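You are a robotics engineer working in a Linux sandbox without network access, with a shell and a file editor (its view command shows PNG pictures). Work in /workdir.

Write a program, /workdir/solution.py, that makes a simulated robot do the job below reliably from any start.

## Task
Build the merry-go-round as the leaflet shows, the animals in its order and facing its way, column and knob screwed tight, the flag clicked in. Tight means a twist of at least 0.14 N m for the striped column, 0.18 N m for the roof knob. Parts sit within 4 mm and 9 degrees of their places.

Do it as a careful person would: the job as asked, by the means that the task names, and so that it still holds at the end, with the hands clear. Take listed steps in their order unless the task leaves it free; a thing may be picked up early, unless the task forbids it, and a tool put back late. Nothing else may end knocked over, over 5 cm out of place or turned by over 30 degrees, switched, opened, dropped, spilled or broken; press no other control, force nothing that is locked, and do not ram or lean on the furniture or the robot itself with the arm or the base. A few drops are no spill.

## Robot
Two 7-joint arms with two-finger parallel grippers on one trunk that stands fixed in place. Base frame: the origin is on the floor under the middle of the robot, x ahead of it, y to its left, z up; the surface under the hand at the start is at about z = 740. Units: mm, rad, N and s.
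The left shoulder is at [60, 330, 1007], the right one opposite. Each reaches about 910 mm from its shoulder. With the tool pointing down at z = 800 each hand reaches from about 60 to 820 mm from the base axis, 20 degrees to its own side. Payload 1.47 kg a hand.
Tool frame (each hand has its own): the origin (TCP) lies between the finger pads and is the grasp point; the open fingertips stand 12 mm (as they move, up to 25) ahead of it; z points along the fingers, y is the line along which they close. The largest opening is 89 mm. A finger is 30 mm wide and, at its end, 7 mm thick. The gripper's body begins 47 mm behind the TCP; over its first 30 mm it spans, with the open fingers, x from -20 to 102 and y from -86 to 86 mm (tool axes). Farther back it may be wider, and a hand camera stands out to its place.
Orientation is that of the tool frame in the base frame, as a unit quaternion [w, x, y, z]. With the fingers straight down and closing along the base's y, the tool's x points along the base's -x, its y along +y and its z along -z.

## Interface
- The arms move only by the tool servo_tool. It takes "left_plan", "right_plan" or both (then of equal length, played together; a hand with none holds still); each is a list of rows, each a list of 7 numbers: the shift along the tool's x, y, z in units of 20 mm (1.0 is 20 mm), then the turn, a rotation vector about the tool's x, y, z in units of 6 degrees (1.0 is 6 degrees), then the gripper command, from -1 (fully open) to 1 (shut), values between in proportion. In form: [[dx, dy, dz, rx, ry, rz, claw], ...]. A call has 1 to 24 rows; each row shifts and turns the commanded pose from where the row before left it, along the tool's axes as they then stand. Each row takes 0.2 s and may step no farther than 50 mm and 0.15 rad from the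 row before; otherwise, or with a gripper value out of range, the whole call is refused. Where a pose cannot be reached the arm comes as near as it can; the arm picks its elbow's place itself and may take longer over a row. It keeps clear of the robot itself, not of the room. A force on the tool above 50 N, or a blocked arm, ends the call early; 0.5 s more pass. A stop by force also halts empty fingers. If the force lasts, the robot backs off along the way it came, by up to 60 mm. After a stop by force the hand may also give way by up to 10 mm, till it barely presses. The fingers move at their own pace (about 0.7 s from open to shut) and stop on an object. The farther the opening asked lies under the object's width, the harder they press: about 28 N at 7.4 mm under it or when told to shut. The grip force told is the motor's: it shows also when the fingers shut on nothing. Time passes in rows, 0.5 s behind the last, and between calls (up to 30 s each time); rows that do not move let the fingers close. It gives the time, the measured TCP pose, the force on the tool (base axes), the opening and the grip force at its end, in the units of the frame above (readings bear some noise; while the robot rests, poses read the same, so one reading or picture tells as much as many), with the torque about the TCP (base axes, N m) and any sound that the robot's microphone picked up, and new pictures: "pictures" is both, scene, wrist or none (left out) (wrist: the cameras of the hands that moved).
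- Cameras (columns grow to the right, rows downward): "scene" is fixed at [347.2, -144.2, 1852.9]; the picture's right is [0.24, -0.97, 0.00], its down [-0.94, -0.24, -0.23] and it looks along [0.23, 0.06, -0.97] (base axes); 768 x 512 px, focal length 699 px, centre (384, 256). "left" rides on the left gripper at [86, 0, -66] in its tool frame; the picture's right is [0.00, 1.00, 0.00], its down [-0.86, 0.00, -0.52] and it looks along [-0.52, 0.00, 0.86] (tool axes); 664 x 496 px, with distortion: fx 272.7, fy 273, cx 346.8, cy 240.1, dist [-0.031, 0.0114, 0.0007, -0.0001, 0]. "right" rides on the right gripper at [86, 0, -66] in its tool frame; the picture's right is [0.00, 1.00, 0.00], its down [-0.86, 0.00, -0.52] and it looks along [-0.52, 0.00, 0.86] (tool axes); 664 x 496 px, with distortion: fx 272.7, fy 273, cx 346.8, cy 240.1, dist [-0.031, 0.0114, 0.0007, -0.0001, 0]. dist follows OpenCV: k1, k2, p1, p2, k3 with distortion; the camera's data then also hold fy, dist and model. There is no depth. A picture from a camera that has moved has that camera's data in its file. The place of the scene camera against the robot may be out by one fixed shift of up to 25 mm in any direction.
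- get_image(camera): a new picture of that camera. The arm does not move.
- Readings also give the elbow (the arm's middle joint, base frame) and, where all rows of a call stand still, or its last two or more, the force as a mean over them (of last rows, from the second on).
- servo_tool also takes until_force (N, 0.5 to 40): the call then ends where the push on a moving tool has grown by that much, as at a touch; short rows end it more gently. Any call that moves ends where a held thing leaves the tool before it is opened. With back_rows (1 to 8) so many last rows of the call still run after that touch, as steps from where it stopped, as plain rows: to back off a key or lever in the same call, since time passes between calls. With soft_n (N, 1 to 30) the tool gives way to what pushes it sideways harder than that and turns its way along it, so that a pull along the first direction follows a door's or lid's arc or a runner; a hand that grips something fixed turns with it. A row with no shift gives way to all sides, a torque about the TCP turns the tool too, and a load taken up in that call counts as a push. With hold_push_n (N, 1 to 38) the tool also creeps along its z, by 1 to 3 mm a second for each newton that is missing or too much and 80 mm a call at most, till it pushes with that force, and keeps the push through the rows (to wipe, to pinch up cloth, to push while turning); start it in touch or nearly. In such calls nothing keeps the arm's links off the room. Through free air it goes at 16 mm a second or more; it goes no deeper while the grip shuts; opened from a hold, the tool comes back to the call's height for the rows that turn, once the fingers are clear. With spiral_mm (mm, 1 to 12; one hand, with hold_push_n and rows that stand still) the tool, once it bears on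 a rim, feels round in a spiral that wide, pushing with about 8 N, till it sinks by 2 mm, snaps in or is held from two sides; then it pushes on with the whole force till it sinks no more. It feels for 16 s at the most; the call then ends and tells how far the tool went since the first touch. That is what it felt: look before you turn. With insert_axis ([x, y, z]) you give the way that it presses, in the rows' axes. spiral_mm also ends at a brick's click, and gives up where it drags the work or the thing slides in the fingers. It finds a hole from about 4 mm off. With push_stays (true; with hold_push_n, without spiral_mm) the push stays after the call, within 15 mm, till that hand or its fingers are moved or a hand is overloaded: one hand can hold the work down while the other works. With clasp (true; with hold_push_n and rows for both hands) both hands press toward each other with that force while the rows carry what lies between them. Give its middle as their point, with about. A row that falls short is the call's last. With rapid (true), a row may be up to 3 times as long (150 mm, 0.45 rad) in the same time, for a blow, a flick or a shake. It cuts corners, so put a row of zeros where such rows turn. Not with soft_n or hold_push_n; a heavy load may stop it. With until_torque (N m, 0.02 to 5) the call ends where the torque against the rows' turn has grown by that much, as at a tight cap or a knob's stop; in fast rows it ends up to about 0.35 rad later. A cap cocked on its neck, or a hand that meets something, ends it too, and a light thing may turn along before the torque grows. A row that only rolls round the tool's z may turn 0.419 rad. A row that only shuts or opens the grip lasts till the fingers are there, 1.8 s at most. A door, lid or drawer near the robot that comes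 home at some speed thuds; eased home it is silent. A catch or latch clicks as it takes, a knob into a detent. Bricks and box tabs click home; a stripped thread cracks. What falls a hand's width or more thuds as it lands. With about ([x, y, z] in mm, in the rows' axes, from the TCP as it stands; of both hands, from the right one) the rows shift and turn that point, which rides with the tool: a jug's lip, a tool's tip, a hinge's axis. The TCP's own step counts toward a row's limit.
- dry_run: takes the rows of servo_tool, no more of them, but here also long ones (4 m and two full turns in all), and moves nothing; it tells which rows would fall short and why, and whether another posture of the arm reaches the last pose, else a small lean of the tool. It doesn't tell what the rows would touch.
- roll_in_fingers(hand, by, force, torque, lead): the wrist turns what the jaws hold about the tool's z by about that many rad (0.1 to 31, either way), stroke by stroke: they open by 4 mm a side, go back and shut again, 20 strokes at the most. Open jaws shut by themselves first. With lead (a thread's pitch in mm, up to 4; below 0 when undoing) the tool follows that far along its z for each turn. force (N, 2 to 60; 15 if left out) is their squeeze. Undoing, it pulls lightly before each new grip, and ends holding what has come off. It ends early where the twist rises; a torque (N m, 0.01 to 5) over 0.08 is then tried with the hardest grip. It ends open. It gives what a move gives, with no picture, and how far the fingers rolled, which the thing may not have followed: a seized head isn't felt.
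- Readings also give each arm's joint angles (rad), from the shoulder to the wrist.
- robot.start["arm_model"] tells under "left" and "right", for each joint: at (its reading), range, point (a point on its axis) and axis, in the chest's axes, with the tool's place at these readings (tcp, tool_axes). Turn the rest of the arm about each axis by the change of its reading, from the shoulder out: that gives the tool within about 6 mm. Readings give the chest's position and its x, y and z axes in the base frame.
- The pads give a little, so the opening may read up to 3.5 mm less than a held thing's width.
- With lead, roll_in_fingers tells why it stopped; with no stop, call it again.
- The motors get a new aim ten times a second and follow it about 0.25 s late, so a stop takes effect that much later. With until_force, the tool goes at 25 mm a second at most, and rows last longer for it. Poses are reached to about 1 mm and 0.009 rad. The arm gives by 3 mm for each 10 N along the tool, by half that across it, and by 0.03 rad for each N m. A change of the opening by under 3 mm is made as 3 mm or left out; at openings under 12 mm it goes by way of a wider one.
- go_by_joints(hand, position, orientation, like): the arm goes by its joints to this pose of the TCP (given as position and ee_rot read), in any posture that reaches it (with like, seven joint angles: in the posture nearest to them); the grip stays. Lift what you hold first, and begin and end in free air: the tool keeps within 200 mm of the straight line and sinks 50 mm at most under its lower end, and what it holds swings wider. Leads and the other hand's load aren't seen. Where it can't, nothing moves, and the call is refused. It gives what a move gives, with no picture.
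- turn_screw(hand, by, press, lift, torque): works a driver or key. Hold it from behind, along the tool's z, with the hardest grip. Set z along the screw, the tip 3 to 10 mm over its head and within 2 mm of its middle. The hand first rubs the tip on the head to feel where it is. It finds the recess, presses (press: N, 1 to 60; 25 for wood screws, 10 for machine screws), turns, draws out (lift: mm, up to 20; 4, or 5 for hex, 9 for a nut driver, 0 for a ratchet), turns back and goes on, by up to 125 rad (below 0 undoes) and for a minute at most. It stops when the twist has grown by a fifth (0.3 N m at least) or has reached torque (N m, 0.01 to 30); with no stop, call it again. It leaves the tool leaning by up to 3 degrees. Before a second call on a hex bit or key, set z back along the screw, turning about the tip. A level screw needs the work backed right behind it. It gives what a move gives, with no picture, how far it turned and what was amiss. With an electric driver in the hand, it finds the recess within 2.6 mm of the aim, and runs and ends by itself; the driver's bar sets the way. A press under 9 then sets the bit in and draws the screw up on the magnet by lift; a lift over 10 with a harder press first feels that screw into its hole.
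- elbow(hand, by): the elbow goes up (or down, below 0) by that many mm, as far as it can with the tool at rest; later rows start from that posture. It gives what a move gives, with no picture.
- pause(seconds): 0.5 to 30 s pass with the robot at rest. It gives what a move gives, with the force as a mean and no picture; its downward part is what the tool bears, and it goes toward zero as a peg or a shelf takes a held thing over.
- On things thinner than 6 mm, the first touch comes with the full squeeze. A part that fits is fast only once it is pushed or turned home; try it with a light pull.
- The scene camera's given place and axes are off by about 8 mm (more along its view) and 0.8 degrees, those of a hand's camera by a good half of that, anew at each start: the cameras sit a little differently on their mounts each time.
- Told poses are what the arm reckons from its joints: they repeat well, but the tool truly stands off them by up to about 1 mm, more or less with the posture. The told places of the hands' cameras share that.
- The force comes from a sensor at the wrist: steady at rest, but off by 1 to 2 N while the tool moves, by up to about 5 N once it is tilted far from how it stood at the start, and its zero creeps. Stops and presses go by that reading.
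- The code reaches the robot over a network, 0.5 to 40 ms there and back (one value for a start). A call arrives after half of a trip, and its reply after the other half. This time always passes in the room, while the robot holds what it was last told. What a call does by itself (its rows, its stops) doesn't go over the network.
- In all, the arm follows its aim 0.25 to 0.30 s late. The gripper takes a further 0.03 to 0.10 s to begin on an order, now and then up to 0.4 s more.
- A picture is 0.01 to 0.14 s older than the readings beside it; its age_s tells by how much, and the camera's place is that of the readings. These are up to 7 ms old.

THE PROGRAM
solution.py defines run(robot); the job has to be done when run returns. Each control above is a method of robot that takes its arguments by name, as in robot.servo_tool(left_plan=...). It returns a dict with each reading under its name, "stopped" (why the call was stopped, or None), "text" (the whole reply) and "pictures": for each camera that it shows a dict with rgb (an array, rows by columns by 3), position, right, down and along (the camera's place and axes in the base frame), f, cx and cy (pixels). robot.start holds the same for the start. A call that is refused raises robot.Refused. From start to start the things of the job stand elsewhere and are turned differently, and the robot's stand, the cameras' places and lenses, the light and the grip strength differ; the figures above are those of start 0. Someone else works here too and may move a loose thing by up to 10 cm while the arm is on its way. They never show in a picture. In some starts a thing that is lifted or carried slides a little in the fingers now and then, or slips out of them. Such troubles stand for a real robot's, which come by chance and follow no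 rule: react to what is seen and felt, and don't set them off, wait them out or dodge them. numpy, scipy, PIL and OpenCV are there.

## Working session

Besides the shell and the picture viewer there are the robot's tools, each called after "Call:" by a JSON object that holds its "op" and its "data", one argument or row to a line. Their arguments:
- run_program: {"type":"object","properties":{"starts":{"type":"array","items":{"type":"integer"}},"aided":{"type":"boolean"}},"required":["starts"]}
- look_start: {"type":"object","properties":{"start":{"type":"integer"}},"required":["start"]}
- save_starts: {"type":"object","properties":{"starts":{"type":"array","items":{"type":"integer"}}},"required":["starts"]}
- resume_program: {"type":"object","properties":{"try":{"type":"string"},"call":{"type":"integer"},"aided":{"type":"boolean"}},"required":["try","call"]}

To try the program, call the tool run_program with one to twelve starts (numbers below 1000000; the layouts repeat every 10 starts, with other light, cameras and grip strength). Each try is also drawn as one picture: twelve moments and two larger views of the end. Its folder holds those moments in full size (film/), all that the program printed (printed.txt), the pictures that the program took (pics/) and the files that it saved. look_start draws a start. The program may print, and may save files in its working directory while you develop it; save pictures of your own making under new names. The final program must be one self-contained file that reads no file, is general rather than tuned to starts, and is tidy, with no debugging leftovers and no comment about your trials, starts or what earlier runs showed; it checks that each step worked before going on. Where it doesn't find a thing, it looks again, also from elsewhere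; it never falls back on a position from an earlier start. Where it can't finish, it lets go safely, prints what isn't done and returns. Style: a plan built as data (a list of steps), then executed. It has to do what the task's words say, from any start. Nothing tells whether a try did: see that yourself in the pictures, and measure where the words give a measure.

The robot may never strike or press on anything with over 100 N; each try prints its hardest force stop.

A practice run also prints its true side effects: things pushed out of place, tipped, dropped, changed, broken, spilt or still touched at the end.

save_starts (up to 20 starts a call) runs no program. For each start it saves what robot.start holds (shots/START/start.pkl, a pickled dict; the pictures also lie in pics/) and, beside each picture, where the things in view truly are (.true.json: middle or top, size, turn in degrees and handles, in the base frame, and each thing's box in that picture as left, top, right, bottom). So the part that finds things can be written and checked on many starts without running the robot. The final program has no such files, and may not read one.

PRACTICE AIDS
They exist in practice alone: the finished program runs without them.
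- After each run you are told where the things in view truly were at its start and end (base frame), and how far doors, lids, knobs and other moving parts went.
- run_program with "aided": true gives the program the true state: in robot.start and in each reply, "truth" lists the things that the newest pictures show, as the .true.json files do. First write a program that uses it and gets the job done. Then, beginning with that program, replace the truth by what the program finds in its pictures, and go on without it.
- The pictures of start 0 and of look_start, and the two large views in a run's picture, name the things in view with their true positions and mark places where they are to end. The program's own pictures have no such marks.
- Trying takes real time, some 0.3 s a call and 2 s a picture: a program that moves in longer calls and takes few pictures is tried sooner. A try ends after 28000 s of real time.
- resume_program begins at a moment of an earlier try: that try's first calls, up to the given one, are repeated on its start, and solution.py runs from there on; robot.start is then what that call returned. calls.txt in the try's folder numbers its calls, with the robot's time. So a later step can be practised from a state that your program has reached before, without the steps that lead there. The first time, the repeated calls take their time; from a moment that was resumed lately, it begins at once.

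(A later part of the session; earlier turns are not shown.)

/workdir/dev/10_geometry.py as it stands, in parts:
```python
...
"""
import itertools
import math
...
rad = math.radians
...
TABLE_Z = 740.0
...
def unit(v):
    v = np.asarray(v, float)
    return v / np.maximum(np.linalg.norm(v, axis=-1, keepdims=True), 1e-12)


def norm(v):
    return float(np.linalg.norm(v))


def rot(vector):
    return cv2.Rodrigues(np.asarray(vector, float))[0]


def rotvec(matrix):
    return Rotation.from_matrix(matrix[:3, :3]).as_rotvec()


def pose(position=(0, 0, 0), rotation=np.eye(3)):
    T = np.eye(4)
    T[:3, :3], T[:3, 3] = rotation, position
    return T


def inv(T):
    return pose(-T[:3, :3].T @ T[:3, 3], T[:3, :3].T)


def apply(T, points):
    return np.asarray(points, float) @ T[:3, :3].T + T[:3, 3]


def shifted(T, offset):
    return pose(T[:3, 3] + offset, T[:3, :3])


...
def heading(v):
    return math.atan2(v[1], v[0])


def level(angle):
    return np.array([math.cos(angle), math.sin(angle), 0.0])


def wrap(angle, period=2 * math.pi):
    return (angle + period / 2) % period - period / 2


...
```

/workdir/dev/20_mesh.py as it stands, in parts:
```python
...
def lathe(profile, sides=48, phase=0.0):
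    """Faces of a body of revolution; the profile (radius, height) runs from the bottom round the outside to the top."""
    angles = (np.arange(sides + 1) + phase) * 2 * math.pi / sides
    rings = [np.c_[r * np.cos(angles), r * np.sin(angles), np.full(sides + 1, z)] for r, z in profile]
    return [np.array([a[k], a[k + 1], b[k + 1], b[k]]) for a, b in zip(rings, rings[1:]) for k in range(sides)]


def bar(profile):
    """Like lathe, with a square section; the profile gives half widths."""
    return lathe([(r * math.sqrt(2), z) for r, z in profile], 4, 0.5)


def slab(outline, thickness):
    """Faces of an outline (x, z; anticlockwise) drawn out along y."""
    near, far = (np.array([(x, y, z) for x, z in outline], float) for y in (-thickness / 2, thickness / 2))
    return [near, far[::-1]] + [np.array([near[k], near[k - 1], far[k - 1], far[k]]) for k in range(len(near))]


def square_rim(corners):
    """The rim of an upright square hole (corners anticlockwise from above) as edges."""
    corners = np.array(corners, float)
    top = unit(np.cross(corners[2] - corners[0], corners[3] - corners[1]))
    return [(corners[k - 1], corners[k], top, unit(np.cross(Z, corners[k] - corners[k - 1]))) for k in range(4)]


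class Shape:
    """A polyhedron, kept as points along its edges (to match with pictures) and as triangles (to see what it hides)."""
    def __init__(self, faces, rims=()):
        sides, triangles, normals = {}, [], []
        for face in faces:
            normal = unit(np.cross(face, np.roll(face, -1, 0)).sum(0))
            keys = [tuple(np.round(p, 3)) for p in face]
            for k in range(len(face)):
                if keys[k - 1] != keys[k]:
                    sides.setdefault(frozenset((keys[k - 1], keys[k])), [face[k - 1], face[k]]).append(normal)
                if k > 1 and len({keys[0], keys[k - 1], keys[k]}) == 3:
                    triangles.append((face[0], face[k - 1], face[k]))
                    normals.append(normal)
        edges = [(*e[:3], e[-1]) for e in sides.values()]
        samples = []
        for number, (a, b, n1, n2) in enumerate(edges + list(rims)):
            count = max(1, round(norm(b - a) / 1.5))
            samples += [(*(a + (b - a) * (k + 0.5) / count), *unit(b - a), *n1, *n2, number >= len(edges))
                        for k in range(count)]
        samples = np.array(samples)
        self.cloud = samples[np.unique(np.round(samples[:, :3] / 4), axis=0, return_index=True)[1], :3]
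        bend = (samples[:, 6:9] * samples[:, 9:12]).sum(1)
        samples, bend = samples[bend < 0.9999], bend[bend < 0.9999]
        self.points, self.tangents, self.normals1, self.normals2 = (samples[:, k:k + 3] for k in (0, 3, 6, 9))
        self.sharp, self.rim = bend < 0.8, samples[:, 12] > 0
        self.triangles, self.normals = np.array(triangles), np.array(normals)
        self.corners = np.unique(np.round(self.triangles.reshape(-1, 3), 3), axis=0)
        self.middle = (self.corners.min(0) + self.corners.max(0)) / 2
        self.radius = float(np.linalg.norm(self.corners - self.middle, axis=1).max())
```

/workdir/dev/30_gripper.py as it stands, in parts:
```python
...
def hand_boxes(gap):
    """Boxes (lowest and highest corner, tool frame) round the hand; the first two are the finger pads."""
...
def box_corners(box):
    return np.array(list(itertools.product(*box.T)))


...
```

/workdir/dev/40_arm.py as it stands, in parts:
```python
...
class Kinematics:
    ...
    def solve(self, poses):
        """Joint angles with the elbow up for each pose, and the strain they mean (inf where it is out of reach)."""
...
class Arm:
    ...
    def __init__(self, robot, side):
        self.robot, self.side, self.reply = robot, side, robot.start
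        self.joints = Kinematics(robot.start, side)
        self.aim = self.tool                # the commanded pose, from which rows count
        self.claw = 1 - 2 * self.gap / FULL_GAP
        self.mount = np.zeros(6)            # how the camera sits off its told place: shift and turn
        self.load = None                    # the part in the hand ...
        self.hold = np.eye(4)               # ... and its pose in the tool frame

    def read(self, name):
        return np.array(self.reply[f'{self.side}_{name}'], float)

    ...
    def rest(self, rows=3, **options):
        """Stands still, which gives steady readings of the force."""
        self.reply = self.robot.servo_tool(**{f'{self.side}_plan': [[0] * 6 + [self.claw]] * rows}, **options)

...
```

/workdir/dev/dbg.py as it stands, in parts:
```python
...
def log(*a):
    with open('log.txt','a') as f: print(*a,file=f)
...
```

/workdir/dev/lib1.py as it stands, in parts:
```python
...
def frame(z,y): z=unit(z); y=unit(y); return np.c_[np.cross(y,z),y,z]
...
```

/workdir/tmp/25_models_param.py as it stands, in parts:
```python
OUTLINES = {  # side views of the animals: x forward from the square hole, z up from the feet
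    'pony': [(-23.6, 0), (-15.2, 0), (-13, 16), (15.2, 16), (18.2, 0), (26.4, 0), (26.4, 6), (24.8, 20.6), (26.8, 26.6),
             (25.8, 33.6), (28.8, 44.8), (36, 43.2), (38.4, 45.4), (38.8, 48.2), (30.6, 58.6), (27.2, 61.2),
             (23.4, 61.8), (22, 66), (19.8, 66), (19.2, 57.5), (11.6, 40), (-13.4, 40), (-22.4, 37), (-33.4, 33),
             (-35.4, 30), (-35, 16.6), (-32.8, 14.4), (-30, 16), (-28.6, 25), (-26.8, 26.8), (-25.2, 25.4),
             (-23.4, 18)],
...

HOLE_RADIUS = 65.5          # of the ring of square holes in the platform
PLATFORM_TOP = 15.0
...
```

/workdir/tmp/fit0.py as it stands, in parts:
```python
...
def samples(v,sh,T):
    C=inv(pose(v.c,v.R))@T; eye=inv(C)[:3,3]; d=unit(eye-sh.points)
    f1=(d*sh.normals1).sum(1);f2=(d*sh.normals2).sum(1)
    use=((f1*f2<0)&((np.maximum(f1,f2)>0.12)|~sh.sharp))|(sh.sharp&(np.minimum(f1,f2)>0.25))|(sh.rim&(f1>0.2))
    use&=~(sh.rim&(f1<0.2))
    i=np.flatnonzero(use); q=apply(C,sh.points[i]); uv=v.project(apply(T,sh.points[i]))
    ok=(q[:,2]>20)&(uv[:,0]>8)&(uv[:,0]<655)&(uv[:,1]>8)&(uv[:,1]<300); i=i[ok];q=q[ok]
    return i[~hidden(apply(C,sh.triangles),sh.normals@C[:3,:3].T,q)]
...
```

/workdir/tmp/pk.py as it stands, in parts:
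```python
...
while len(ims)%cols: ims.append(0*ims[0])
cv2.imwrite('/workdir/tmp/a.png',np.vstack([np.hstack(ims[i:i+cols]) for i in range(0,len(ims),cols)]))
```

```bash
cd /workdir; df -h . | tail -1; python3 - <<'E'
s=open('dev/20_mesh.py').read()
s=s.replace("""        self.cloud = samples[np.unique(np.round(samples[:, :3] / 4), axis=0, return_index=True)[1], :3]
""","""        self.cloud = samples[np.unique(np.round(samples[:, :3] / 3), axis=0, return_index=True)[1], :3]
""")
open('dev/20_mesh.py','w').write(s)
o=open('tmp/25_models_param.py').read(); outlines=o[:o.index('HOLE_RADIUS')]
open('dev/25_shapes.py','w').write(outlines+'''HOLE_RADIUS = 66.0          # of the ring of square holes in the platform
POLE_PITCH = 55.0           # of the poles in their holder
LEAN = rad(29)              # of the leaflet


def ring_shape(outer, bore):
    return Shape(lathe([(bore, 0), (outer, 0), (outer, 8), (bore, 8), (bore, 0)]))


def platform_shape():
    corners = np.array([(HOLE_RADIUS + x * 5.2, y * 5.2, 16) for x, y in ((1, -1), (1, 1), (-1, 1), (-1, -1))])
    rims = [edge for k in range(4) for edge in square_rim(corners @ rot(Z * k * math.pi / 2).T)]
    return Shape(lathe([(9.4, 0), (91, 0), (91, 16), (21, 16), (21, 32.6), (9.4, 32.6), (9.4, 0)], 64), rims)


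def animal_shape(outline):
    x, z = np.array([p for p in outline if abs(p[0]) < 14 and 30 < p[1] < 47.1][::-1]).T
    corners = [(a * 5.25, b * 5.25, np.interp(a * 5.25, x, z)) for a, b in ((1, -1), (1, 1), (-1, 1), (-1, -1))]
    return Shape(slab(outline, 20), square_rim(corners))


def leaflet_shape(width=420, height=297):
    top = (height * math.sin(LEAN), height * math.cos(LEAN))
    shape = Shape(slab([(0, 0), (3, 0), (top[0] + 3, top[1]), top], width))
    shape.cloud = np.array([(share * top[0] + back * (1 - share), y, share * top[1]) for back in (0, 60, 120)
                            for y in np.linspace(-width / 2, width / 2, 45) for share in np.linspace(0, 1, 32)])
    return shape


SHAPES = {
    'base': Shape(lathe([(0, 0), (100, 0), (100, 20), (90, 32), (0, 32)], 64)
                  + lathe([(9, 32), (9, 71), (6.5, 74), (4, 74), (4, 85.5), (3, 86.5), (0, 86.5)], 24)),
    'bearing ring': ring_shape(24, 9.5),
    'platform': platform_shape(),
    'column': Shape(lathe([(0, 0), (16, 0), (16, 90), (4, 90), (4, 152), (3, 153), (0, 153)], 32)),
    'pole': Shape(bar([(0, 0), (5, 0), (5, 114), (0, 114)]) + lathe([(0, 34), (9, 34), (9, 41), (0, 41)], 24)),
    'roof': Shape(lathe([(4.75, 0), (96, 0), (96, 10), (18, 33), (18, 46), (4.75, 46), (4.75, 0)], 60)),
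    'crown ring': ring_shape(21, 4.75),
    'knob': Shape(lathe([(0, 0), (14.9, 0), (14.9, 20), (10.5, 26), (3.3, 26), (3.3, 18), (0, 18)], 36)),
    'flag': Shape(lathe([(0, 0), (3, 0), (3, 11.3), (8, 11.3), (8, 26.3), (2.5, 26.3), (2.5, 61), (0, 61)], 24)
                  + slab([(2.5, 41.5), (32.5, 50.25), (2.5, 59)], 1.5)),
    'holder': Shape(slab([(-135, 0), (135, 0), (135, 22), (-135, 22)], 50)),
    'leaflet': leaflet_shape(),
    **{name: animal_shape(outline) for name, outline in OUTLINES.items()},
}


''')
E
cat > dev/50_views.py <<'E'
# ---------------------------------------------------------------------------------------------------- pictures

WOOD = np.array([150.0, 110.0, 62.0])      # the table's colour, against which each camera is balanced

COLOURS = {  # ranges of hue (degrees), saturation and value in a balanced picture
    'blue': ((195, 240), (0.35, 2), (25, 400)),
    'teal': ((150, 190), (0.3, 2), (40, 400)),
    'green': ((95, 148), (0.4, 2), (30, 400)),
    'yellow': ((36.5, 58), (0.72, 2), (45, 400)),
    'orange': ((12, 30), (0.75, 2), (45, 400)),
    'red': ((-10, 10), (0.6, 2), (45, 400)),
    'pink': ((-35, -8), (0.45, 2), (45, 400)),
    'purple': ((255, 305), (0.3, 2), (20, 400)),
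    'white': ((-400, 400), (-1, 0.36), (85, 400)),
}


def sample(image, pixels, method=cv2.INTER_LINEAR):
    """The image's values at an array of pixels."""
    grid = np.asarray(pixels, np.float32).reshape(len(pixels), -1, 2)
    return cv2.remap(image, grid, None, method).reshape(*np.shape(pixels)[:-1], *image.shape[2:])


class View:
    """A picture of a hand's camera, with the means to project into it."""

    def __init__(self, arm, picture):
        self.arm, self.tool, self.gap = arm, arm.tool, arm.gap
        axes = Rotation.from_matrix(np.transpose([picture[k] for k in ('right', 'down', 'along')])).as_matrix()
        self.told = pose(picture['position'], axes)
        self.K = np.array([[picture['f'], 0, picture['cx']], [0, picture['fy'], picture['cy']], [0, 0, 1]])
        self.distortion = np.array(picture['dist'], float)
        self.rgb = picture['rgb'].astype(np.float32)
        if arm.gain is None:
            arm.gain = (WOOD / self.table_colour()).astype(np.float32)
        self.rgb *= arm.gain
        self.hsv = cv2.cvtColor(cv2.GaussianBlur(self.rgb, (0, 0), 0.6), cv2.COLOR_RGB2HSV)
        self.shade = 100 * np.log(self.rgb + 25)
        self.tints = {}

    @property
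    def eye(self):
        return self.told @ self.arm.mount

    def project(self, points):
        q = apply(inv(self.eye), points)
        x, y = (q[..., k] / np.maximum(q[..., 2], 1.0) for k in (0, 1))
        (k1, k2, p1, p2, k3), r = self.distortion, x * x + y * y
        gain = 1 + r * (k1 + r * (k2 + r * k3))
        bent = np.stack([x * gain + 2 * p1 * x * y + p2 * (r + 2 * x * x),
                         y * gain + 2 * p2 * x * y + p1 * (r + 2 * y * y)], -1)
        return bent * np.diag(self.K)[:2] + self.K[:2, 2]

    def slopes(self, points):
        """How the pixel of each point moves as the point does (2 x 3 each)."""
        return np.stack([self.project(points + 0.05 * e) - self.project(points - 0.05 * e) for e in (X, Y, Z)], -1) * 10

    def at_height(self, pixel, z):
        """Where the ray through a pixel comes down to the height z (None if it does not)."""
        flat = cv2.undistortPoints(np.array([[pixel]], float), self.K, self.distortion)[0, 0]
        ray = self.eye[:3, :3] @ np.r_[flat, 1]
        return self.eye[:3, 3] + ray * (z - self.eye[2, 3]) / ray[2] if ray[2] < -0.1 else None

    def scale(self, point):
        """Pixels per mm at a point."""
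        return self.K[0, 0] / max(apply(inv(self.eye), point)[2], 40)

    @functools.cached_property
    def open(self):
        """The pixels that the hand leaves free."""
        mask = np.zeros(self.rgb.shape[:2], np.uint8)
        mask[4:-4, 4:-4] = 1
        for box in hand_boxes(self.gap)[:13]:
            hull = cv2.convexHull(self.project(apply(self.tool, box_corners(box))).clip(-3e3, 3e3).astype(np.int32))
            cv2.fillConvexPoly(mask, hull, 0)
        return cv2.erode(mask, np.ones((5, 5), np.uint8))

    def shows(self, pixels):
        return sample(self.open, pixels.clip(-9, 3e3), cv2.INTER_NEAREST) > 0

    def table_colour(self):
        pixels = self.project(np.stack(np.meshgrid(np.arange(380, 760, 6), np.arange(-500, 500, 6), TABLE_Z), -1))
        pixels = pixels.reshape(-1, 2)
        colours = sample(self.rgb, pixels[(pixels[:, 1] < 270) & self.shows(pixels)])
        return np.median(colours, axis=0)

    def tint(self, names):
        """For each pixel, how well it matches one of these colours, from 0 to 1."""
        if names not in self.tints:
            if len(names) > 1:
                self.tints[names] = np.max([self.tint((name,)) for name in names], axis=0)
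            else:
                ranges = np.array(COLOURS[names[0]], np.float32)
                off = self.hsv - ranges.mean(1)
                off[..., 0] = wrap(off[..., 0], 360)
                inside = (np.ptp(ranges, axis=1) / 2 - np.abs(off)) / np.float32([4, 0.1, 25])
                self.tints[names] = np.clip(inside + 0.5, 0, 1).min(2)
        return self.tints[names]

    @functools.cached_property
    def contrast(self):
        """For each pixel, the tensor (xx, xy, yy) whose quadratic form is the squared contrast along a direction."""
        smooth = cv2.GaussianBlur(self.shade, (0, 0), 0.8)
        dx, dy = (cv2.Sobel(smooth, -1, *order, scale=1 / 8) for order in ((1, 0), (0, 1)))
        return np.dstack([(dx * dx).sum(2), (dx * dy).sum(2), (dy * dy).sum(2)])


def hidden(shape, T, eye, points):
    """Which of the points a shape at the pose T hides from the eye."""
    eye, points = apply(inv(T), eye), apply(inv(T), points)
    rays, triangles = points - eye, shape.triangles - eye
    lengths = np.linalg.norm(rays, axis=1)
    miss = np.linalg.norm(np.cross(rays, shape.middle - eye), axis=1) / lengths
    near = np.flatnonzero((miss < shape.radius) & (lengths > norm(shape.middle - eye) - shape.radius))
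    result = np.zeros(len(points), bool)
    if len(near):
        a, b, c = triangles[(triangles[:, 0] * shape.normals).sum(1) < 0].transpose(1, 0, 2)
        ab, bc, ca = (rays[near] @ np.cross(*pair).T for pair in ((a, b), (b, c), (c, a)))
        volume = (a * np.cross(b, c)).sum(1)
        share = volume / (ab + bc + ca + 1e-9)
        crossed = (ab * bc > 0) & (bc * ca > 0) & (share > 0) & (share < 1 - 1.0 / lengths[near, None])
        result[near] = crossed @ -np.sign(volume) > 0
    return result


class Edges:
    """Points along those edges of a part that a view should show if the part has the pose T."""

    def __init__(self, view, part, T, others, most=260):
        self.view, self.part, shape, eye = view, part, part.shape, view.eye[:3, 3]
        toward = unit(apply(inv(T), eye) - shape.points)
        f1, f2 = (toward * shape.normals1).sum(1), (toward * shape.normals2).sum(1)
        outer = (f1 * f2 < 0) & ~shape.rim & (~shape.sharp | (np.maximum(f1, f2) > 0.1))
        index = np.flatnonzero(np.where(shape.rim, f1 > 0.2, outer | (shape.sharp & (np.minimum(f1, f2) > 0.25))))
        index = index[::math.ceil(max(len(index) / most, 0.7 / view.scale(apply(T, shape.middle)), 1))]
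        index = index[~hidden(shape, T, eye, apply(T, shape.points[index]))]
        total, points = len(index), apply(T, shape.points[index])
        seen = view.shows(view.project(points)) if total else np.zeros(0, bool)
        for other in others:
            if other is not part and other.pose is not None and seen.any():
                seen[seen] = ~hidden(other.shape, other.pose, eye, points[seen])
        index, self.points = index[seen], points[seen]
        self.share, self.own, self.outer = len(index) / max(total, 1), shape.points[index], outer[index]
        self.pixels, self.slopes = view.project(self.points), view.slopes(self.points)
        along, out = (np.einsum('nij,nj->ni', self.slopes, v[index] @ T[:3, :3].T)
                      for v in (shape.tangents, shape.normals1 + shape.normals2))
        across = unit(along)[:, ::-1] * (1, -1)
        self.normals = across * np.where((across * out).sum(1) < 0, -1, 1)[:, None]
        self.weights = np.where(self.outer, 1.0, 0.5)

    def __len__(self):
        return len(self.points)

    def tints(self, pixels):
        """How much the picture has of the part's colours just inside and just outside these places of the edges."""
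        step = 1.7 * self.normals[:, None]
        tint = self.view.tint(self.part.kind.colours)
        return sample(tint, pixels - step), sample(tint, pixels + step)

    def agreement(self, shifts):
        """How well the picture bears out the edges (0 to 1 each, summed) after each of these shifts of the part."""
        pixels = self.pixels[:, None] + np.einsum('nij,sj->nsi', self.slopes, shifts)
        (nx, ny), (inside, outside) = self.normals.T, self.tints(pixels)
        squared = np.einsum('nsk,nk->ns', sample(self.view.contrast, pixels), np.c_[nx * nx, 2 * nx * ny, ny * ny])
        edge = np.abs(squared) / (np.abs(squared) + 30)
        fits = np.where(self.outer[:, None], inside * (0.7 * edge + 0.3 * (1 - outside)),
                        np.maximum(inside, outside) * (0.5 + 0.5 * edge))
        return self.weights @ fits

    def match(self, reach):
        """Moves each pixel across its edge onto the picture's edge, and weighs it by how clear that is."""
        steps = np.arange(-reach - 1.5, reach + 1.6, 0.5)
        pixels = self.pixels[:, None] + steps[:, None] * self.normals[:, None]
        along = self.normals[:, None, ::-1] * (1, -1)
        shade = sum(sample(self.view.shade, pixels + k * along, cv2.INTER_CUBIC) for k in (-1, 0, 1)) / 3
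        rgb = np.exp(shade / 100)
        rise = np.linalg.norm(rgb[:, 4:] - rgb[:, :-4], axis=2)
        before, here, after, steps = rise[:, :-2], rise[:, 1:-1], rise[:, 2:], steps[3:-3]
        inside, outside = self.tints(pixels[:, 3:-3])
        likely = 0.2 + np.where(self.outer[:, None], inside * (1.3 - outside), 0.5)
        merit = ((here >= before) & (here > after)) * here / (here + 25) * likely * np.exp(-(steps / reach) ** 2)
        best = np.arange(len(self)), merit.argmax(1)
        fine = 0.25 * (before[best] - after[best]) / np.minimum(before[best] - 2 * here[best] + after[best], -1e-6)
        self.pixels = self.pixels + (steps[best[1]] + fine.clip(-0.5, 0.5))[:, None] * self.normals
        self.weights = (merit[best] > 0) * np.clip((here[best] - 6) / 20, 0, 1) * np.minimum(likely[best] / 0.7, 1)
        return self


E
sed -i 's/^import itertools/import functools\nimport itertools/' dev/10_geometry.py
python3 - <<'E'
p='/workdir/dev/40_arm.py'; s=open(p).read()
s=s.replace("""        self.mount = np.zeros(6)            # how the camera sits off its told place: shift and turn
""","""        self.mount = np.eye(4)              # how the camera sits off its told place
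        self.gain = None                    # the camera's colour balance
""")
open(p,'w').write(s)
E
cat > dev/55_fit.py <<'E'
# ---------------------------------------------------------------------------------------------------- fitting

def motion(x):
    return pose(x[:3], rot(x[3:]))


@dataclass
class Guess:
    """A pose, and how far it may be off: in shift along and turn about the axes of a frame."""
    pose: np.ndarray
    frame: np.ndarray
    spread: tuple
    x: np.ndarray = field(default_factory=lambda: np.zeros(6))

    @property
    def best(self):
        return self.frame @ motion(self.x) @ inv(self.frame) @ self.pose

    def slopes(self, points, gradients):
        """How residuals change with x, given their gradients at the points."""
        R = self.frame[:3, :3]
        return np.c_[gradients @ R, np.cross(points - apply(self.frame, self.x[:3]), gradients) @ R]


def on_table(T, tilt=0.002):
    return Guess(T, pose(T[:3, 3]), (15, 15, 0.4, tilt, tilt, 0.3))


def residuals(edges, T, softness):
    """How far the part's edges at the pose T lie from their matches, with weights that play down the outliers."""
    points = apply(T, edges.own)
    off = ((edges.view.project(points) - edges.pixels) * edges.normals).sum(1)
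    weights = np.sqrt(edges.weights / (1 + (off / softness) ** 2))
    return points, weights * off, weights[:, None] * np.einsum('ni,nij->nj', edges.normals, edges.view.slopes(points))


def refine(views, part, guess, others, reaches=(3.5, 2.5, 1.5)):
    """The pose near the guess at which the part's edges lie best on those of the pictures."""
    prior = np.diag(1 / np.square(guess.spread))
    for reach in reaches:
        matches = [edges.match(reach) for edges in (Edges(view, part, guess.best, others) for view in views) if edges]
        for softness in (reach, reach / 2, reach / 3):
            normal, pull = prior.copy(), prior @ guess.x
            for edges in matches:
                points, off, gradients = residuals(edges, guess.best, softness)
                J = guess.slopes(points, gradients)
                normal, pull = normal + J.T @ J, pull + J.T @ off
            guess.x = guess.x - np.linalg.solve(normal, pull)
    return guess.best


def search(views, part, T, others, span=0.0, axes=(X, Y)):
    """The shift of T along two axes, by the span at most, that the pictures bear out best; and how well (0 to 1)."""
    sets = [edges for edges in (Edges(view, part, T, others, 140) for view in views) if edges.share > 0.2]
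    if not sets:
        return T, 0.0
    count = min(round(span * max(edges.view.scale(T[:3, 3]) for edges in sets) / 1.5), 16)
    shifts = np.array(list(itertools.product(np.linspace(-span, span, 2 * count + 1) * (count > 0), repeat=2))) @ axes
    scores = sum(edges.agreement(shifts) for edges in sets) / sum(edges.weights.sum() for edges in sets)
    return shifted(T, shifts[scores.argmax()]), float(scores.max())


def calibrate(arm, sightings, others):
    """Finds how the camera sits from sightings (view, part, the pose that it seems to have there) of parts at rest."""
    views, parts = (list(dict.fromkeys(sighting[k] for sighting in sightings)) for k in (0, 1))
    matches = [Edges(view, part, T, others).match(2) for view, part, T in sightings]
    mount = Guess(np.eye(4), np.eye(4), (8, 8, 8, 0.01, 0.01, 0.01))
    guesses = {part: on_table(next(T for _, seen, T in sightings if seen is part)) for part in parts}
    guesses.update({view: Guess(np.eye(4), view.tool, (0.3, 0.3, 0.3, 0.001, 0.001, 0.001)) for view in views})
    unknowns = [mount, *guesses.values()]
    columns = {key: np.arange(6) + 6 * (k + 1) for k, key in enumerate(guesses)}
    prior = np.diag(np.concatenate([1 / np.square(guess.spread) for guess in unknowns]))
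    for softness in (100, 20, 5, 2, 1, 0.7, 0.5):
        normal, pull = prior.copy(), prior @ np.concatenate([guess.x for guess in unknowns])
        for edges in matches:
            place, jitter = guesses[edges.part], guesses[edges.view]
            points, off, gradients = residuals(edges, jitter.best @ place.best, softness)
            J = np.c_[-Guess(np.eye(4), edges.view.eye, ()).slopes(points, gradients),
                      place.slopes(points, gradients), jitter.slopes(points, gradients)]
            index = np.r_[np.arange(6), columns[edges.part], columns[edges.view]]
            normal[np.ix_(index, index)] += J.T @ J
            pull[index] += J.T @ off
        for guess, step in zip(unknowns, np.linalg.solve(normal, pull).reshape(-1, 6)):
            guess.x = guess.x - step
        arm.mount = mount.best
    for part in parts:
        part.pose = guesses[part].best


E
cat > tmp/d.py <<'E'
# dev harness for offline vision work
import pickle,glob,sys,time,os,types
for f in sorted(glob.glob('/workdir/dev/[0-9][0-9]_*.py')):
    if int(os.path.basename(f)[:2])<=int(os.environ.get('UPTO',69)): exec(compile(open(f).read(),f,'exec'))
class FakeArm:
    def __init__(s,side): s.side=side; s.mount=np.eye(4); s.gain=None; s.load=None
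def load(f,arms):
    p=pickle.load(open(f,'rb')); a=arms[p['side']]; a.tool,a.gap=p['tool'],p['gap']; v=View(a,p); v.name=os.path.basename(f)[:-4]; v.truth=p.get('truth'); return v
NAMES={'merry-go-round base':'base','round platform':'platform','square pole':'pole','striped roof':'roof','striped column':'column','roof knob':'knob','peg flag':'flag'}
def tname(t): return NAMES.get(t['name'],t['name'].replace('wooden ',''))
def tpose(t):
    n=tname(t); y=rad(t['yaw']); R=rot(Z*y); sh=SHAPES[n]
    if n=='column' and t['tilt']>45: R=np.c_[-Z,np.cross(level(y),-Z),level(y)]
    if n=='flag' and t['tilt']>45: a=level(y-math.pi/2); x=unit(level(y)-0.21*Z); R=np.c_[x,np.cross(a,x),a]
    return pose(np.array(t['centre'])-R@sh.middle,R)
def overlay(v,items,size=None,box=None,k=2):
    im=np.clip(v.rgb[...,::-1],0,255).astype(np.uint8); E=[Edges(v,p,T,[]) for p,T in items]; uv=np.vstack([e.pixels for e in E]+[np.zeros((0,2))])
    if size and len(uv):
        lo,hi=uv.min(0),uv.max(0); c=(lo+hi)/2; k=size/((hi-lo).max()+16); A=np.array([[k,0,size/2-k*c[0]],[0,k,size/2-k*c[1]]]); out=(size,size)
    elif size: return np.zeros((size,size,3),np.uint8)
    else: A=np.array([[k,0,0],[0,k,0.]]); out=(int(664*k),int(340*k))
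    im=cv2.warpAffine(im,A,out,flags=cv2.INTER_CUBIC)
    for u in (uv*k+A[:,2]).round().astype(int): cv2.circle(im,tuple(u.tolist()),1 if size else 0,(255,255,0),-1)
    cv2.putText(im,v.name,(3,12),0,0.4,(0,255,255)); return im
def tile(ims,cols,out='/workdir/tmp/a.png'):
    H=max(i.shape[0] for i in ims);W=max(i.shape[1] for i in ims)
    ims=[cv2.copyMakeBorder(i,0,H-i.shape[0],0,W-i.shape[1],0) for i in ims]
    while len(ims)%cols: ims.append(np.zeros_like(ims[0]))
    cv2.imwrite(out,np.vstack([np.hstack(ims[i:i+cols]) for i in range(0,len(ims),cols)]))
np.set_printoptions(suppress=True,linewidth=170)
E
cat > tmp/t1.py <<'E'
exec(open('/workdir/tmp/d.py').read())
COL={'base':('blue',),'platform':('yellow',),'roof':('red','white')}
class P:
    def __init__(s,n,T): s.name=n; s.shape=SHAPES[n]; s.kind=types.SimpleNamespace(colours=COL.get(n,('white',))); s.pose=T
M={}
for s in range(20,30):
    arms={k:FakeArm(k) for k in('left','right')}; o=[]
    for side in arms:
        t0=time.time(); V=[load(f,arms) for k in 'sc' for f in sorted(glob.glob(f'/workdir/runs/026_start{s}/{side[0]}{k}[0-9].pkl'))]
        tr={tname(t):tpose(t) for v in V for t in v.truth}; parts=[P(n,tr[n]) for n in COL if n in tr]; S=[]; q=[]
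        for v in V:
            for p in parts:
                if Edges(v,p,tr[p.name],[]).share<0.7: continue
                T,sc=search([v],p,tr[p.name],[],25); g=on_table(T,0.02); g.spread=(15,15,15,.01,.01,.3); T=refine([v],p,g,[],(5,3.5,2.5,1.5)); sc=search([v],p,T,[])[1]; q.append(sc)
                if sc>0.5: S.append((v,p,T))
        calibrate(arms[side],S,[]); m=arms[side].mount; M[s,side]=m
        print(s,side[0],len(S),'/',len(q),'q',round(min(q),2),round(np.median(q),2),m[:3,3].round(1),np.degrees(rotvec(m)).round(2),arms[side].gain.round(2),*[(p.pose[:3,3]-tr[p.name][:3,3]).round(1) for p in parts],round(time.time()-t0,1))
pickle.dump(M,open('/workdir/tmp/mounts.pkl','wb'))
E
python3 tmp/t1.py
```

```text
/dev/vda        252G  2.5G   79G   3% /
20 l 15 / 16 q 0.3 0.68 [-3.5  4.6 -0.8] [-0.41 -0.09 -0.34] [0.98 0.96 0.85] [-0.1  0.8  3.6] [-1.   0.6  7.9] [-0.9  0.4  3.7] 2.0
20 r 15 / 20 q 0.18 0.69 [ 4.2 -2.7  0.1] [ 0.18 -0.04  0.04] [0.83 0.81 0.7 ] [ 1.   0.1 -3.7] [ 0.1 -2.6  0.6] [ 0.1 -0.6 -2.8] 2.3
21 l 20 / 20 q 0.66 0.78 [ 1.4 -3.4 -0.6] [ 0.25 -0.14 -0.26] [1.02 1.09 1.01] [-0.8 -0.3 -2.8] [-1.2 -0.6  0.4] [-0.7 -0.3 -3.5] 2.1
21 r 19 / 19 q 0.5 0.71 [2.9 6.7 1.5] [0.12 0.46 0.55] [1.05 1.04 0.92] [-2.1 -0.7  6.7] [-0.8 -4.1 12.8] [-2.3 -0.6  5.9] 2.5
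22 l 18 / 19 q 0.49 0.72 [ 1.  -2.1 -2.3] [-0.45 -0.12 -0.3 ] [1.13 1.15 1.04] [ 0.1 -1.   1.5] [ 0.4 -0.7  4.1] [-0.7 -0.4  1.5] 2.1
22 r 19 / 20 q 0.42 0.71 [0.4 1.5 1.4] [ 0.36 -0.29  0.07] [1.15 1.18 0.96] [ 0.5 -0.2  0.2] [ 0.8 -2.2  2.7] [ 0.6 -0.3  1.6] 2.7
23 l 19 / 19 q 0.53 0.77 [ 0.9 -2.7 -0.4] [-0.04  0.01  0.05] [0.95 0.94 0.87] [-0.4  1.5 -0.2] [-0.7  0.7  2.9] [-0.4  0.9 -1.6] 2.1
23 r 20 / 20 q 0.57 0.69 [0.6 4.  2. ] [ 0.28 -0.1   0.23] [1.05 1.08 0.96] [-0.5  0.8  2.1] [-0.6 -1.7  5.7] [-0.1  0.6  2.3] 2.0
24 l 21 / 21 q 0.69 0.8 [ 0.3  0.4 -1.4] [-0.46  0.12  0.14] [1.23 1.29 1.16] [0.  1.7 1.9] [-1.2  0.5  5.4] [-0.5  0.4 -0.2] 2.6
24 r 18 / 18 q 0.54 0.73 [ 1.9 -0.3 -0.5] [-0.18  0.04  0.05] [1.2  1.19 1.04] [0.9 0.8 0.6] [ 0.  -3.5  5.2] [0.1 0.1 0.2] 2.6
25 l 21 / 21 q 0.54 0.79 [-0.6  2.   4.4] [0.06 0.48 0.78] [1.01 0.99 0.86] [-1.9  2.1  5. ] [-2.5  1.2  8.5] [-1.7  2.   3.6] 3.0
25 r 20 / 23 q 0.37 0.7 [-3.8 -3.2  0.8] [ 0.23 -0.26  0.08] [0.98 0.97 0.84] [-0.   0.5 -3.4] [-0.7 -1.6 -0.4] [ 0.6  0.5 -2.7] 3.2
26 l 16 / 17 q 0.47 0.7 [-6.3  1.8 -0.3] [-0.1  -0.13  0.19] [1.05 1.12 1.04] [-0.7  0.6  2.7] [-1.7 -0.   6.5] [-1.2  0.8  2.5] 2.4
26 r 21 / 22 q 0.48 0.78 [ 3.6 -2.7 -0.9] [-0.46  0.09 -0.02] [1.09 1.19 1.03] [-0.7  0.9  2.9] [-0.6 -1.4  6.7] [-0.3  1.2  2.9] 2.8
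27 l 14 / 15 q 0.32 0.65 [-4.1 -2.8  1.8] [ 0.61 -0.14  0.49] [1.03 1.05 0.98] [ 0.8 -0.  -1.9] [-0.7  0.9  2.7] [-0.3 -1.2 -2.3] 2.0
27 r 12 / 17 q 0.36 0.66 [-0.1  2.2  3.2] [ 0.16  0.09 -0.5 ] [1.26 1.29 1.24] [-1.1 -0.   4. ] [-3.7 -2.9 10.5] [-1.8  0.2  5.2] 2.2
28 l 21 / 21 q 0.64 0.78 [0.3 7.4 0. ] [-0.17  0.29  0.  ] [1.26 1.28 1.17] [-0.2 -0.7  1.9] [-0.9 -1.   6.1] [-1.2 -2.3 -1.5] 2.5
28 r 20 / 20 q 0.55 0.77 [-3.8 -4.5 -0.3] [-0.02  0.06 -0.19] [1.06 1.05 0.94] [-0.1  0.7 -2.6] [-2.3 -1.5  1.2] [ 0.1  1.1 -2.3] 2.0
29 l 15 / 15 q 0.64 0.74 [ 0.6 -2.5 -2.7] [-0.31 -0.16  0.26] [1.4  1.29 1.09] [-0.2  0.8 -1.5] [-0.8  1.1  1.7] [-0.2 -3.6 -5.7] 1.6
29 r 13 / 15 q 0.38 0.71 [ 0.7 -6.  -2.2] [ 0.13  0.3  -0.14] [1.39 1.33 1.14] [ 1.2  1.6 -8.5] [ 2.   1.7 -6.4] [  0.8   0.1 -10.7] 2.1
```

```bash
cd /workdir; python3 - <<'E'
p='dev/55_fit.py'; s=open(p).read()
s=s.replace("""    guesses = {part: on_table(next(T for _, seen, T in sightings if seen is part)) for part in parts}
""","""    guesses = {part: on_table(pose([*T[:2, 3], TABLE_Z], rot(Z * heading(T[:, 0])))) for _, part, T in sightings}
""")
open(p,'w').write(s)
E
python3 tmp/t1.py
```

```text
20 l 15 / 16 q 0.3 0.68 [-4.1  4.5  3.1] [-0.25  0.02 -0.34] [0.98 0.96 0.85] [0.6 0.2 0.3] [0.1 0.5 1.1] [ 0.2 -0.3 -0. ] 2.0
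20 r 15 / 20 q 0.18 0.69 [ 4.3 -1.3 -2.7] [ 0.28 -0.05  0.05] [0.83 0.81 0.7 ] [ 0.4 -0.2 -0.3] [-0.1 -0.8  0.6] [-0.5 -0.7  0.1] 2.9
21 l 20 / 20 q 0.66 0.78 [ 1.1 -2.6 -2.8] [ 0.3 -0.1 -0.3] [1.02 1.09 1.01] [-1.2 -0.  -0.1] [-1.7 -0.3  1.5] [-1.   0.1 -0.5] 2.2
21 r 19 / 19 q 0.5 0.71 [1.1 4.1 7.7] [0.09 0.78 0.35] [1.05 1.04 0.92] [-0.9 -0.2 -0.4] [-0.7 -1.2  1.1] [-0.5 -0.1 -0.1] 2.3
22 l 18 / 19 q 0.49 0.72 [ 1.  -2.9 -0.6] [-0.5  -0.1  -0.37] [1.13 1.15 1.04] [ 0.4 -1.3  0. ] [ 0.6 -0.9  1.1] [-0.1 -0.8 -0. ] 2.4
22 r 19 / 20 q 0.42 0.71 [0.4 1.4 2.3] [ 0.41 -0.3   0.1 ] [1.15 1.18 0.96] [ 0.9 -0.1 -0.4] [ 1.1 -1.1  0.9] [ 0.9 -0.3 -0.1] 2.0
23 l 19 / 19 q 0.53 0.77 [ 0.4 -2.8  0.2] [-0.03  0.1   0.01] [0.95 0.94 0.87] [-0.3  1.3  0.1] [-0.4  0.6  1.6] [-0.2  1.4 -0.6] 2.2
23 r 20 / 20 q 0.57 0.69 [0.3 3.1 4.4] [ 0.27 -0.04  0.17] [1.05 1.08 0.96] [-0.   1.  -0.2] [-0.3 -0.2  1.2] [ 0.6  1.  -0.1] 2.7
24 l 21 / 21 q 0.69 0.8 [-0.5 -0.6  1.3] [-0.51  0.29  0.13] [1.23 1.29 1.16] [0.3 1.2 0.3] [-0.8 -0.1  1.8] [-0.1  0.7 -0.7] 2.2
24 r 18 / 18 q 0.54 0.73 [ 1.3 -0.8  0.5] [-0.22  0.14  0.04] [1.2  1.19 1.04] [ 1.   0.6 -0.2] [ 0.5 -1.4  1.1] [ 0.3  0.1 -0.4] 2.2
25 l 21 / 21 q 0.54 0.79 [-1.4  0.9 10.1] [0.09 0.66 0.71] [1.01 0.99 0.86] [-0.6  0.9  0. ] [-1.1  0.3  1.3] [ 0.   1.1 -0.7] 2.2
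25 r 20 / 23 q 0.37 0.7 [-3.5 -2.  -1.6] [ 0.28 -0.28  0.13] [0.98 0.97 0.84] [-0.4  0.1 -0.3] [-0.6 -0.9  1.1] [ 0.1  0.2 -0.1] 2.4
26 l 16 / 17 q 0.47 0.7 [-6.3  1.2  2.7] [-0.03 -0.12  0.14] [1.05 1.12 1.04] [ 0.   0.1 -0. ] [-0.9  0.2  1.4] [-0.1  0.5 -0.4] 2.5
26 r 21 / 22 q 0.48 0.78 [ 3.1 -3.5  2.1] [-0.47  0.18 -0.05] [1.09 1.19 1.03] [-0.1  1.  -0.2] [-0.7  0.2  1.3] [ 0.3  1.3 -0.1] 3.0
27 l 14 / 15 q 0.32 0.65 [-4.6 -1.7  1.1] [ 0.76 -0.05  0.47] [1.03 1.05 0.98] [ 0.6  0.1 -0.1] [-0.6  0.6  1.3] [ 0.4 -0.5 -0. ] 2.0
27 r 12 / 17 q 0.36 0.66 [-0.3  0.5  7.3] [ 0.14  0.12 -0.62] [1.26 1.29 1.24] [-0.1  0.4 -0.2] [-1.7 -0.1  0.8] [-0.  -0.1  0. ] 1.6
28 l 21 / 21 q 0.64 0.78 [-1.2  7.   2.2] [-0.14  0.54  0.01] [1.26 1.28 1.17] [ 0.1 -1.4  0.5] [-0.1 -1.5  1.8] [-1.1 -1.  -0.2] 2.8
28 r 20 / 20 q 0.55 0.77 [-4.3 -3.4 -2. ] [ 0.07  0.16 -0.21] [1.06 1.05 0.94] [-0.5  0.3 -0.6] [-2.4 -0.5  0.7] [-0.3  0.8  0. ] 2.7
29 l 15 / 15 q 0.64 0.74 [-0.  -2.1 -3.5] [-0.27 -0.04  0.2 ] [1.4  1.29 1.09] [-0.3  0.6 -0.3] [-1.2  1.1  1.3] [-0.4  2.9 -0.1] 1.6
29 r 13 / 15 q 0.38 0.71 [  0.3  -3.6 -10.4] [ 0.2   0.41 -0.19] [1.39 1.33 1.14] [-0.7  0.1 -0. ] [-0.5  0.2  0.7] [-1.3 -0.6  0.1] 2.2
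```

```bash
cd /workdir; cat > tmp/t2.py <<'E'
exec(open('/workdir/tmp/d.py').read())
import matplotlib; matplotlib.use('Agg'); import matplotlib.pyplot as plt
M=pickle.load(open('/workdir/tmp/mounts.pkl','rb')); D={}
rng=np.random.default_rng(0)
def sil(v,sh,T):
    m=np.zeros((496,664),np.uint8); q=apply(T,sh.triangles)
    if apply(inv(v.eye),q)[...,2].min()<20: return m
    for t in v.project(q).clip(-3e3,3e3): cv2.fillConvexPoly(m,(t*16).astype(np.int32),1,shift=4)
    return m
for s in range(20,30):
    arms={k:FakeArm(k) for k in('left','right')}
    for side in arms:
        arms[side].mount=M[s,side]; fs=sorted(glob.glob(f'/workdir/runs/026_start{s}/{side[0]}*.pkl'),key=lambda f:'s0.' not in f)
        for f in fs:
            v=load(f,arms); ms=[(tname(t),sil(v,SHAPES[tname(t)],tpose(t))) for t in v.truth]; tot=sum(m for _,m in ms)
            for n,m in ms:
                k=(cv2.erode((m&(tot==1)).astype(np.uint8),np.ones((4,4),np.uint8))&v.open)>0; p=v.hsv[k]
                if len(p): D.setdefault(n,[]).append(p[rng.integers(len(p),size=min(len(p),60))])
            P=v.project(np.c_[rng.uniform(320,700,300),rng.uniform(-600,550,300),np.full(300,740)]); P=P[v.shows(P)]
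            if len(P): P=P[sample(cv2.dilate(tot.astype(np.uint8),np.ones((9,9),np.uint8)),P,cv2.INTER_NEAREST)==0]
            if len(P): D.setdefault('table',[]).append(sample(v.hsv,P,cv2.INTER_NEAREST))
D={n:np.vstack(p) for n,p in D.items()}; pickle.dump(D,open('/workdir/tmp/cols.pkl','wb'))
fig,ax=plt.subplots(1,3,figsize=(17,6.5))
for n,p in D.items():
    h=wrap(p[:,0]-120,360)+120; print(n.ljust(13),len(p),*[np.percentile(a,[3,15,50,85,97]).round(r) for a,r in((h,0),(p[:,1],2),(p[:,2],0))])
    i=rng.integers(len(p),size=4000 if n=='table' else 900)
    if n in('table','pole','knob','platform','lion','pony','bearing ring'):
        ax[1].plot(h[i],p[i,1],'.',ms=2,label=n); ax[2].plot(p[i,2],p[i,1],'.',ms=2)
    ax[0].plot(h[i],p[i,1],'.',ms=1.5)
ax[1].set_xlim(0,70); ax[1].legend(markerscale=6); [a.grid() for a in ax]; plt.tight_layout(); plt.savefig('/workdir/tmp/a.png',dpi=85)
E
python3 tmp/t2.py
```

```text
Traceback (most recent call last):
  File "/workdir/tmp/t2.py", line 2, in <module>
    import matplotlib; matplotlib.use('Agg'); import matplotlib.pyplot as plt
    ^^^^^^^^^^^^^^^^^
ModuleNotFoundError: No module named 'matplotlib'
```

```bash
cd /workdir; python3 - <<'E'
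s=open('tmp/t2.py').read()
s=s.replace("import matplotlib; matplotlib.use('Agg'); import matplotlib.pyplot as plt\n","")
s=s[:s.index("fig,ax=")]+'''
A=np.zeros((520,720,3),np.uint8);B=A.copy()
C={'table':(110,110,110),'pole':(0,255,0),'knob':(255,0,255),'platform':(0,255,255),'lion':(0,100,255),'pony':(255,255,255),'bearing ring':(255,160,0)}
for n,p in sorted(D.items(),key=lambda k:k[0]!='table'):
    h=wrap(p[:,0]-120,360)+120; print(n.ljust(13),len(p),*[np.percentile(a,[3,15,50,85,97]).round(r) for a,r in((h,0),(p[:,1],2),(p[:,2],0))])
    if n in C:
        for i in rng.integers(len(p),size=12000 if n=='table' else 1500):
            cv2.circle(A,(int(h[i]*10),int(510-p[i,1]*500)),0,C[n]); cv2.circle(B,(int(p[i,2]*2.3),int(510-p[i,1]*500)),0,C[n])
for k in range(11):
    for I in (A,B): cv2.putText(I,str(k/10),(0,514-k*50),0,0.4,(255,255,255))
    cv2.putText(A,'|'+str(k*10),(k*100-2,516),0,0.4,(255,255,255)); cv2.putText(B,'|'+str(k*50),(k*115-2,516),0,0.4,(255,255,255))
tile([A,B],2)
'''
open('tmp/t2.py','w').write(s)
E
python3 tmp/t2.py
```

```text
table         28019 [32. 33. 35. 37. 40.] [0.41 0.52 0.57 0.61 0.65] [ 89. 121. 154. 182. 208.]
base          15720 [ 34. 212. 214. 215. 218.] [0.29 0.53 0.64 0.69 0.71] [ 49.  89. 130. 158. 182.]
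platform      13213 [37. 40. 43. 44. 46.] [0.61 0.75 0.86 0.94 0.98] [ 70. 132. 203. 241. 271.]
pole          36811 [31. 34. 37. 39. 40.] [0.61 0.74 0.84 0.89 0.94] [ 74. 105. 146. 184. 215.]
pony          7409 [27. 34. 38. 44. 50.] [0.17 0.22 0.31 0.49 0.63] [ 62. 102. 160. 218. 255.]
lion          7414 [15. 19. 21. 24. 30.] [0.61 0.79 0.89 0.95 0.98] [ 57.  95. 151. 206. 238.]
roof          13268 [ 0.  1. 10. 43. 56.] [0.18 0.21 0.54 0.81 0.85] [ 98. 139. 183. 221. 256.]
column        10378 [ 34.  42. 128. 162. 166.] [0.16 0.2  0.37 0.67 0.76] [ 61.  94. 148. 207. 257.]
flag          12280 [-57. -44.  33. 291. 298.] [0.32 0.38 0.46 0.53 0.62] [ 44.  67. 105. 139. 170.]
elephant      7214 [  9. 207. 214. 218. 231.] [0.11 0.34 0.56 0.67 0.79] [ 36.  57.  96. 147. 179.]
rabbit        7175 [-16. -15.  -9.   4.  24.] [0.51 0.59 0.65 0.71 0.83] [ 72. 108. 156. 215. 250.]
knob          11227 [32. 36. 38. 40. 42.] [0.71 0.77 0.82 0.89 0.94] [ 60.  94. 143. 190. 224.]
bearing ring  8653 [37. 39. 42. 49. 58.] [0.17 0.21 0.23 0.27 0.34] [103. 146. 201. 225. 261.]
crown ring    8366 [ 96. 110. 116. 118. 119.] [0.51 0.58 0.62 0.65 0.72] [ 63. 102. 132. 155. 183.]
```

View /workdir/tmp/a.png

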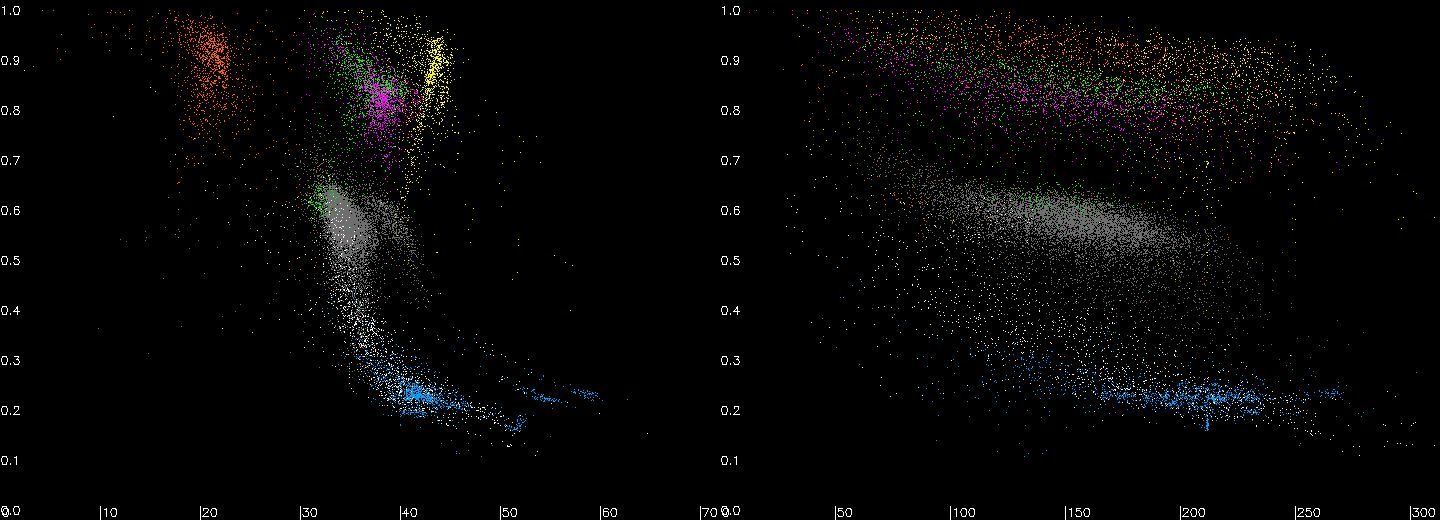

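```bash
cd /workdir; cat > tmp/t3.py <<'E'
exec(open('/workdir/tmp/d.py').read())
for s in range(20,30):
  for side in 'lr':
    arms={k:FakeArm(k) for k in('left','right')}; o=[]
    for f in sorted(glob.glob(f'/workdir/runs/026_start{s}/{side}*.pkl'),key=lambda f:'s0.' not in f):
        v=load(f,arms); h=v.hsv[v.open>0]; h=h[(h[:,1]>.48)&(h[:,1]<.68)&(h[:,0]>22)&(h[:,0]<48)]; o.append(np.median(h,0))
    o=np.array(o); print(s,side,'H',o[:,0].min().round(1),o[:,0].max().round(1),'S',o[:,1].min().round(2),o[:,1].max().round(2),'V',o[:,2].min().round(),o[:,2].max().round(),'first',o[0].round(2))
E
python3 tmp/t3.py
```

```text
20 l H 33.6 34.7 S 0.57 0.6 V 131.0 161.0 first [ 34.72   0.58 159.6 ]
20 r H 34.2 35.8 S 0.57 0.59 V 121.0 168.0 first [ 35.56   0.58 161.18]
21 l H 33.1 33.8 S 0.56 0.6 V 134.0 176.0 first [ 33.78   0.58 166.98]
21 r H 34.1 34.9 S 0.56 0.59 V 122.0 158.0 first [ 34.78   0.57 157.85]
22 l H 35.2 35.8 S 0.55 0.6 V 120.0 161.0 first [ 35.75   0.56 160.75]
22 r H 38.5 39.8 S 0.58 0.61 V 137.0 181.0 first [ 39.43   0.59 173.1 ]
23 l H 32.9 34.2 S 0.56 0.61 V 124.0 163.0 first [ 34.19   0.57 163.1 ]
23 r H 34.0 35.6 S 0.56 0.59 V 114.0 159.0 first [ 35.51   0.57 158.68]
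24 l H 33.5 34.5 S 0.55 0.59 V 142.0 176.0 first [ 34.29   0.58 166.9 ]
24 r H 34.1 34.5 S 0.56 0.6 V 118.0 157.0 first [ 34.51   0.58 155.29]
25 l H 34.1 34.9 S 0.57 0.6 V 111.0 151.0 first [ 34.9    0.57 150.91]
25 r H 33.7 34.2 S 0.56 0.59 V 125.0 170.0 first [ 34.17   0.57 157.57]
26 l H 34.4 35.7 S 0.56 0.61 V 118.0 165.0 first [ 35.75   0.57 164.91]
26 r H 37.5 39.3 S 0.56 0.59 V 145.0 187.0 first [ 38.79   0.57 166.33]
27 l H 33.5 34.0 S 0.56 0.59 V 126.0 158.0 first [ 33.99   0.57 157.94]
27 r H 33.4 34.2 S 0.56 0.58 V 149.0 180.0 first [ 33.98   0.57 159.75]
28 l H 33.3 34.2 S 0.56 0.6 V 142.0 187.0 first [ 34.17   0.58 165.04]
28 r H 34.1 34.6 S 0.56 0.59 V 122.0 156.0 first [ 34.57   0.57 156.07]
29 l H 33.3 33.9 S 0.56 0.59 V 136.0 161.0 first [ 33.8    0.58 157.16]
29 r H 33.7 34.4 S 0.57 0.59 V 142.0 172.0 first [ 33.95   0.58 156.34]
```

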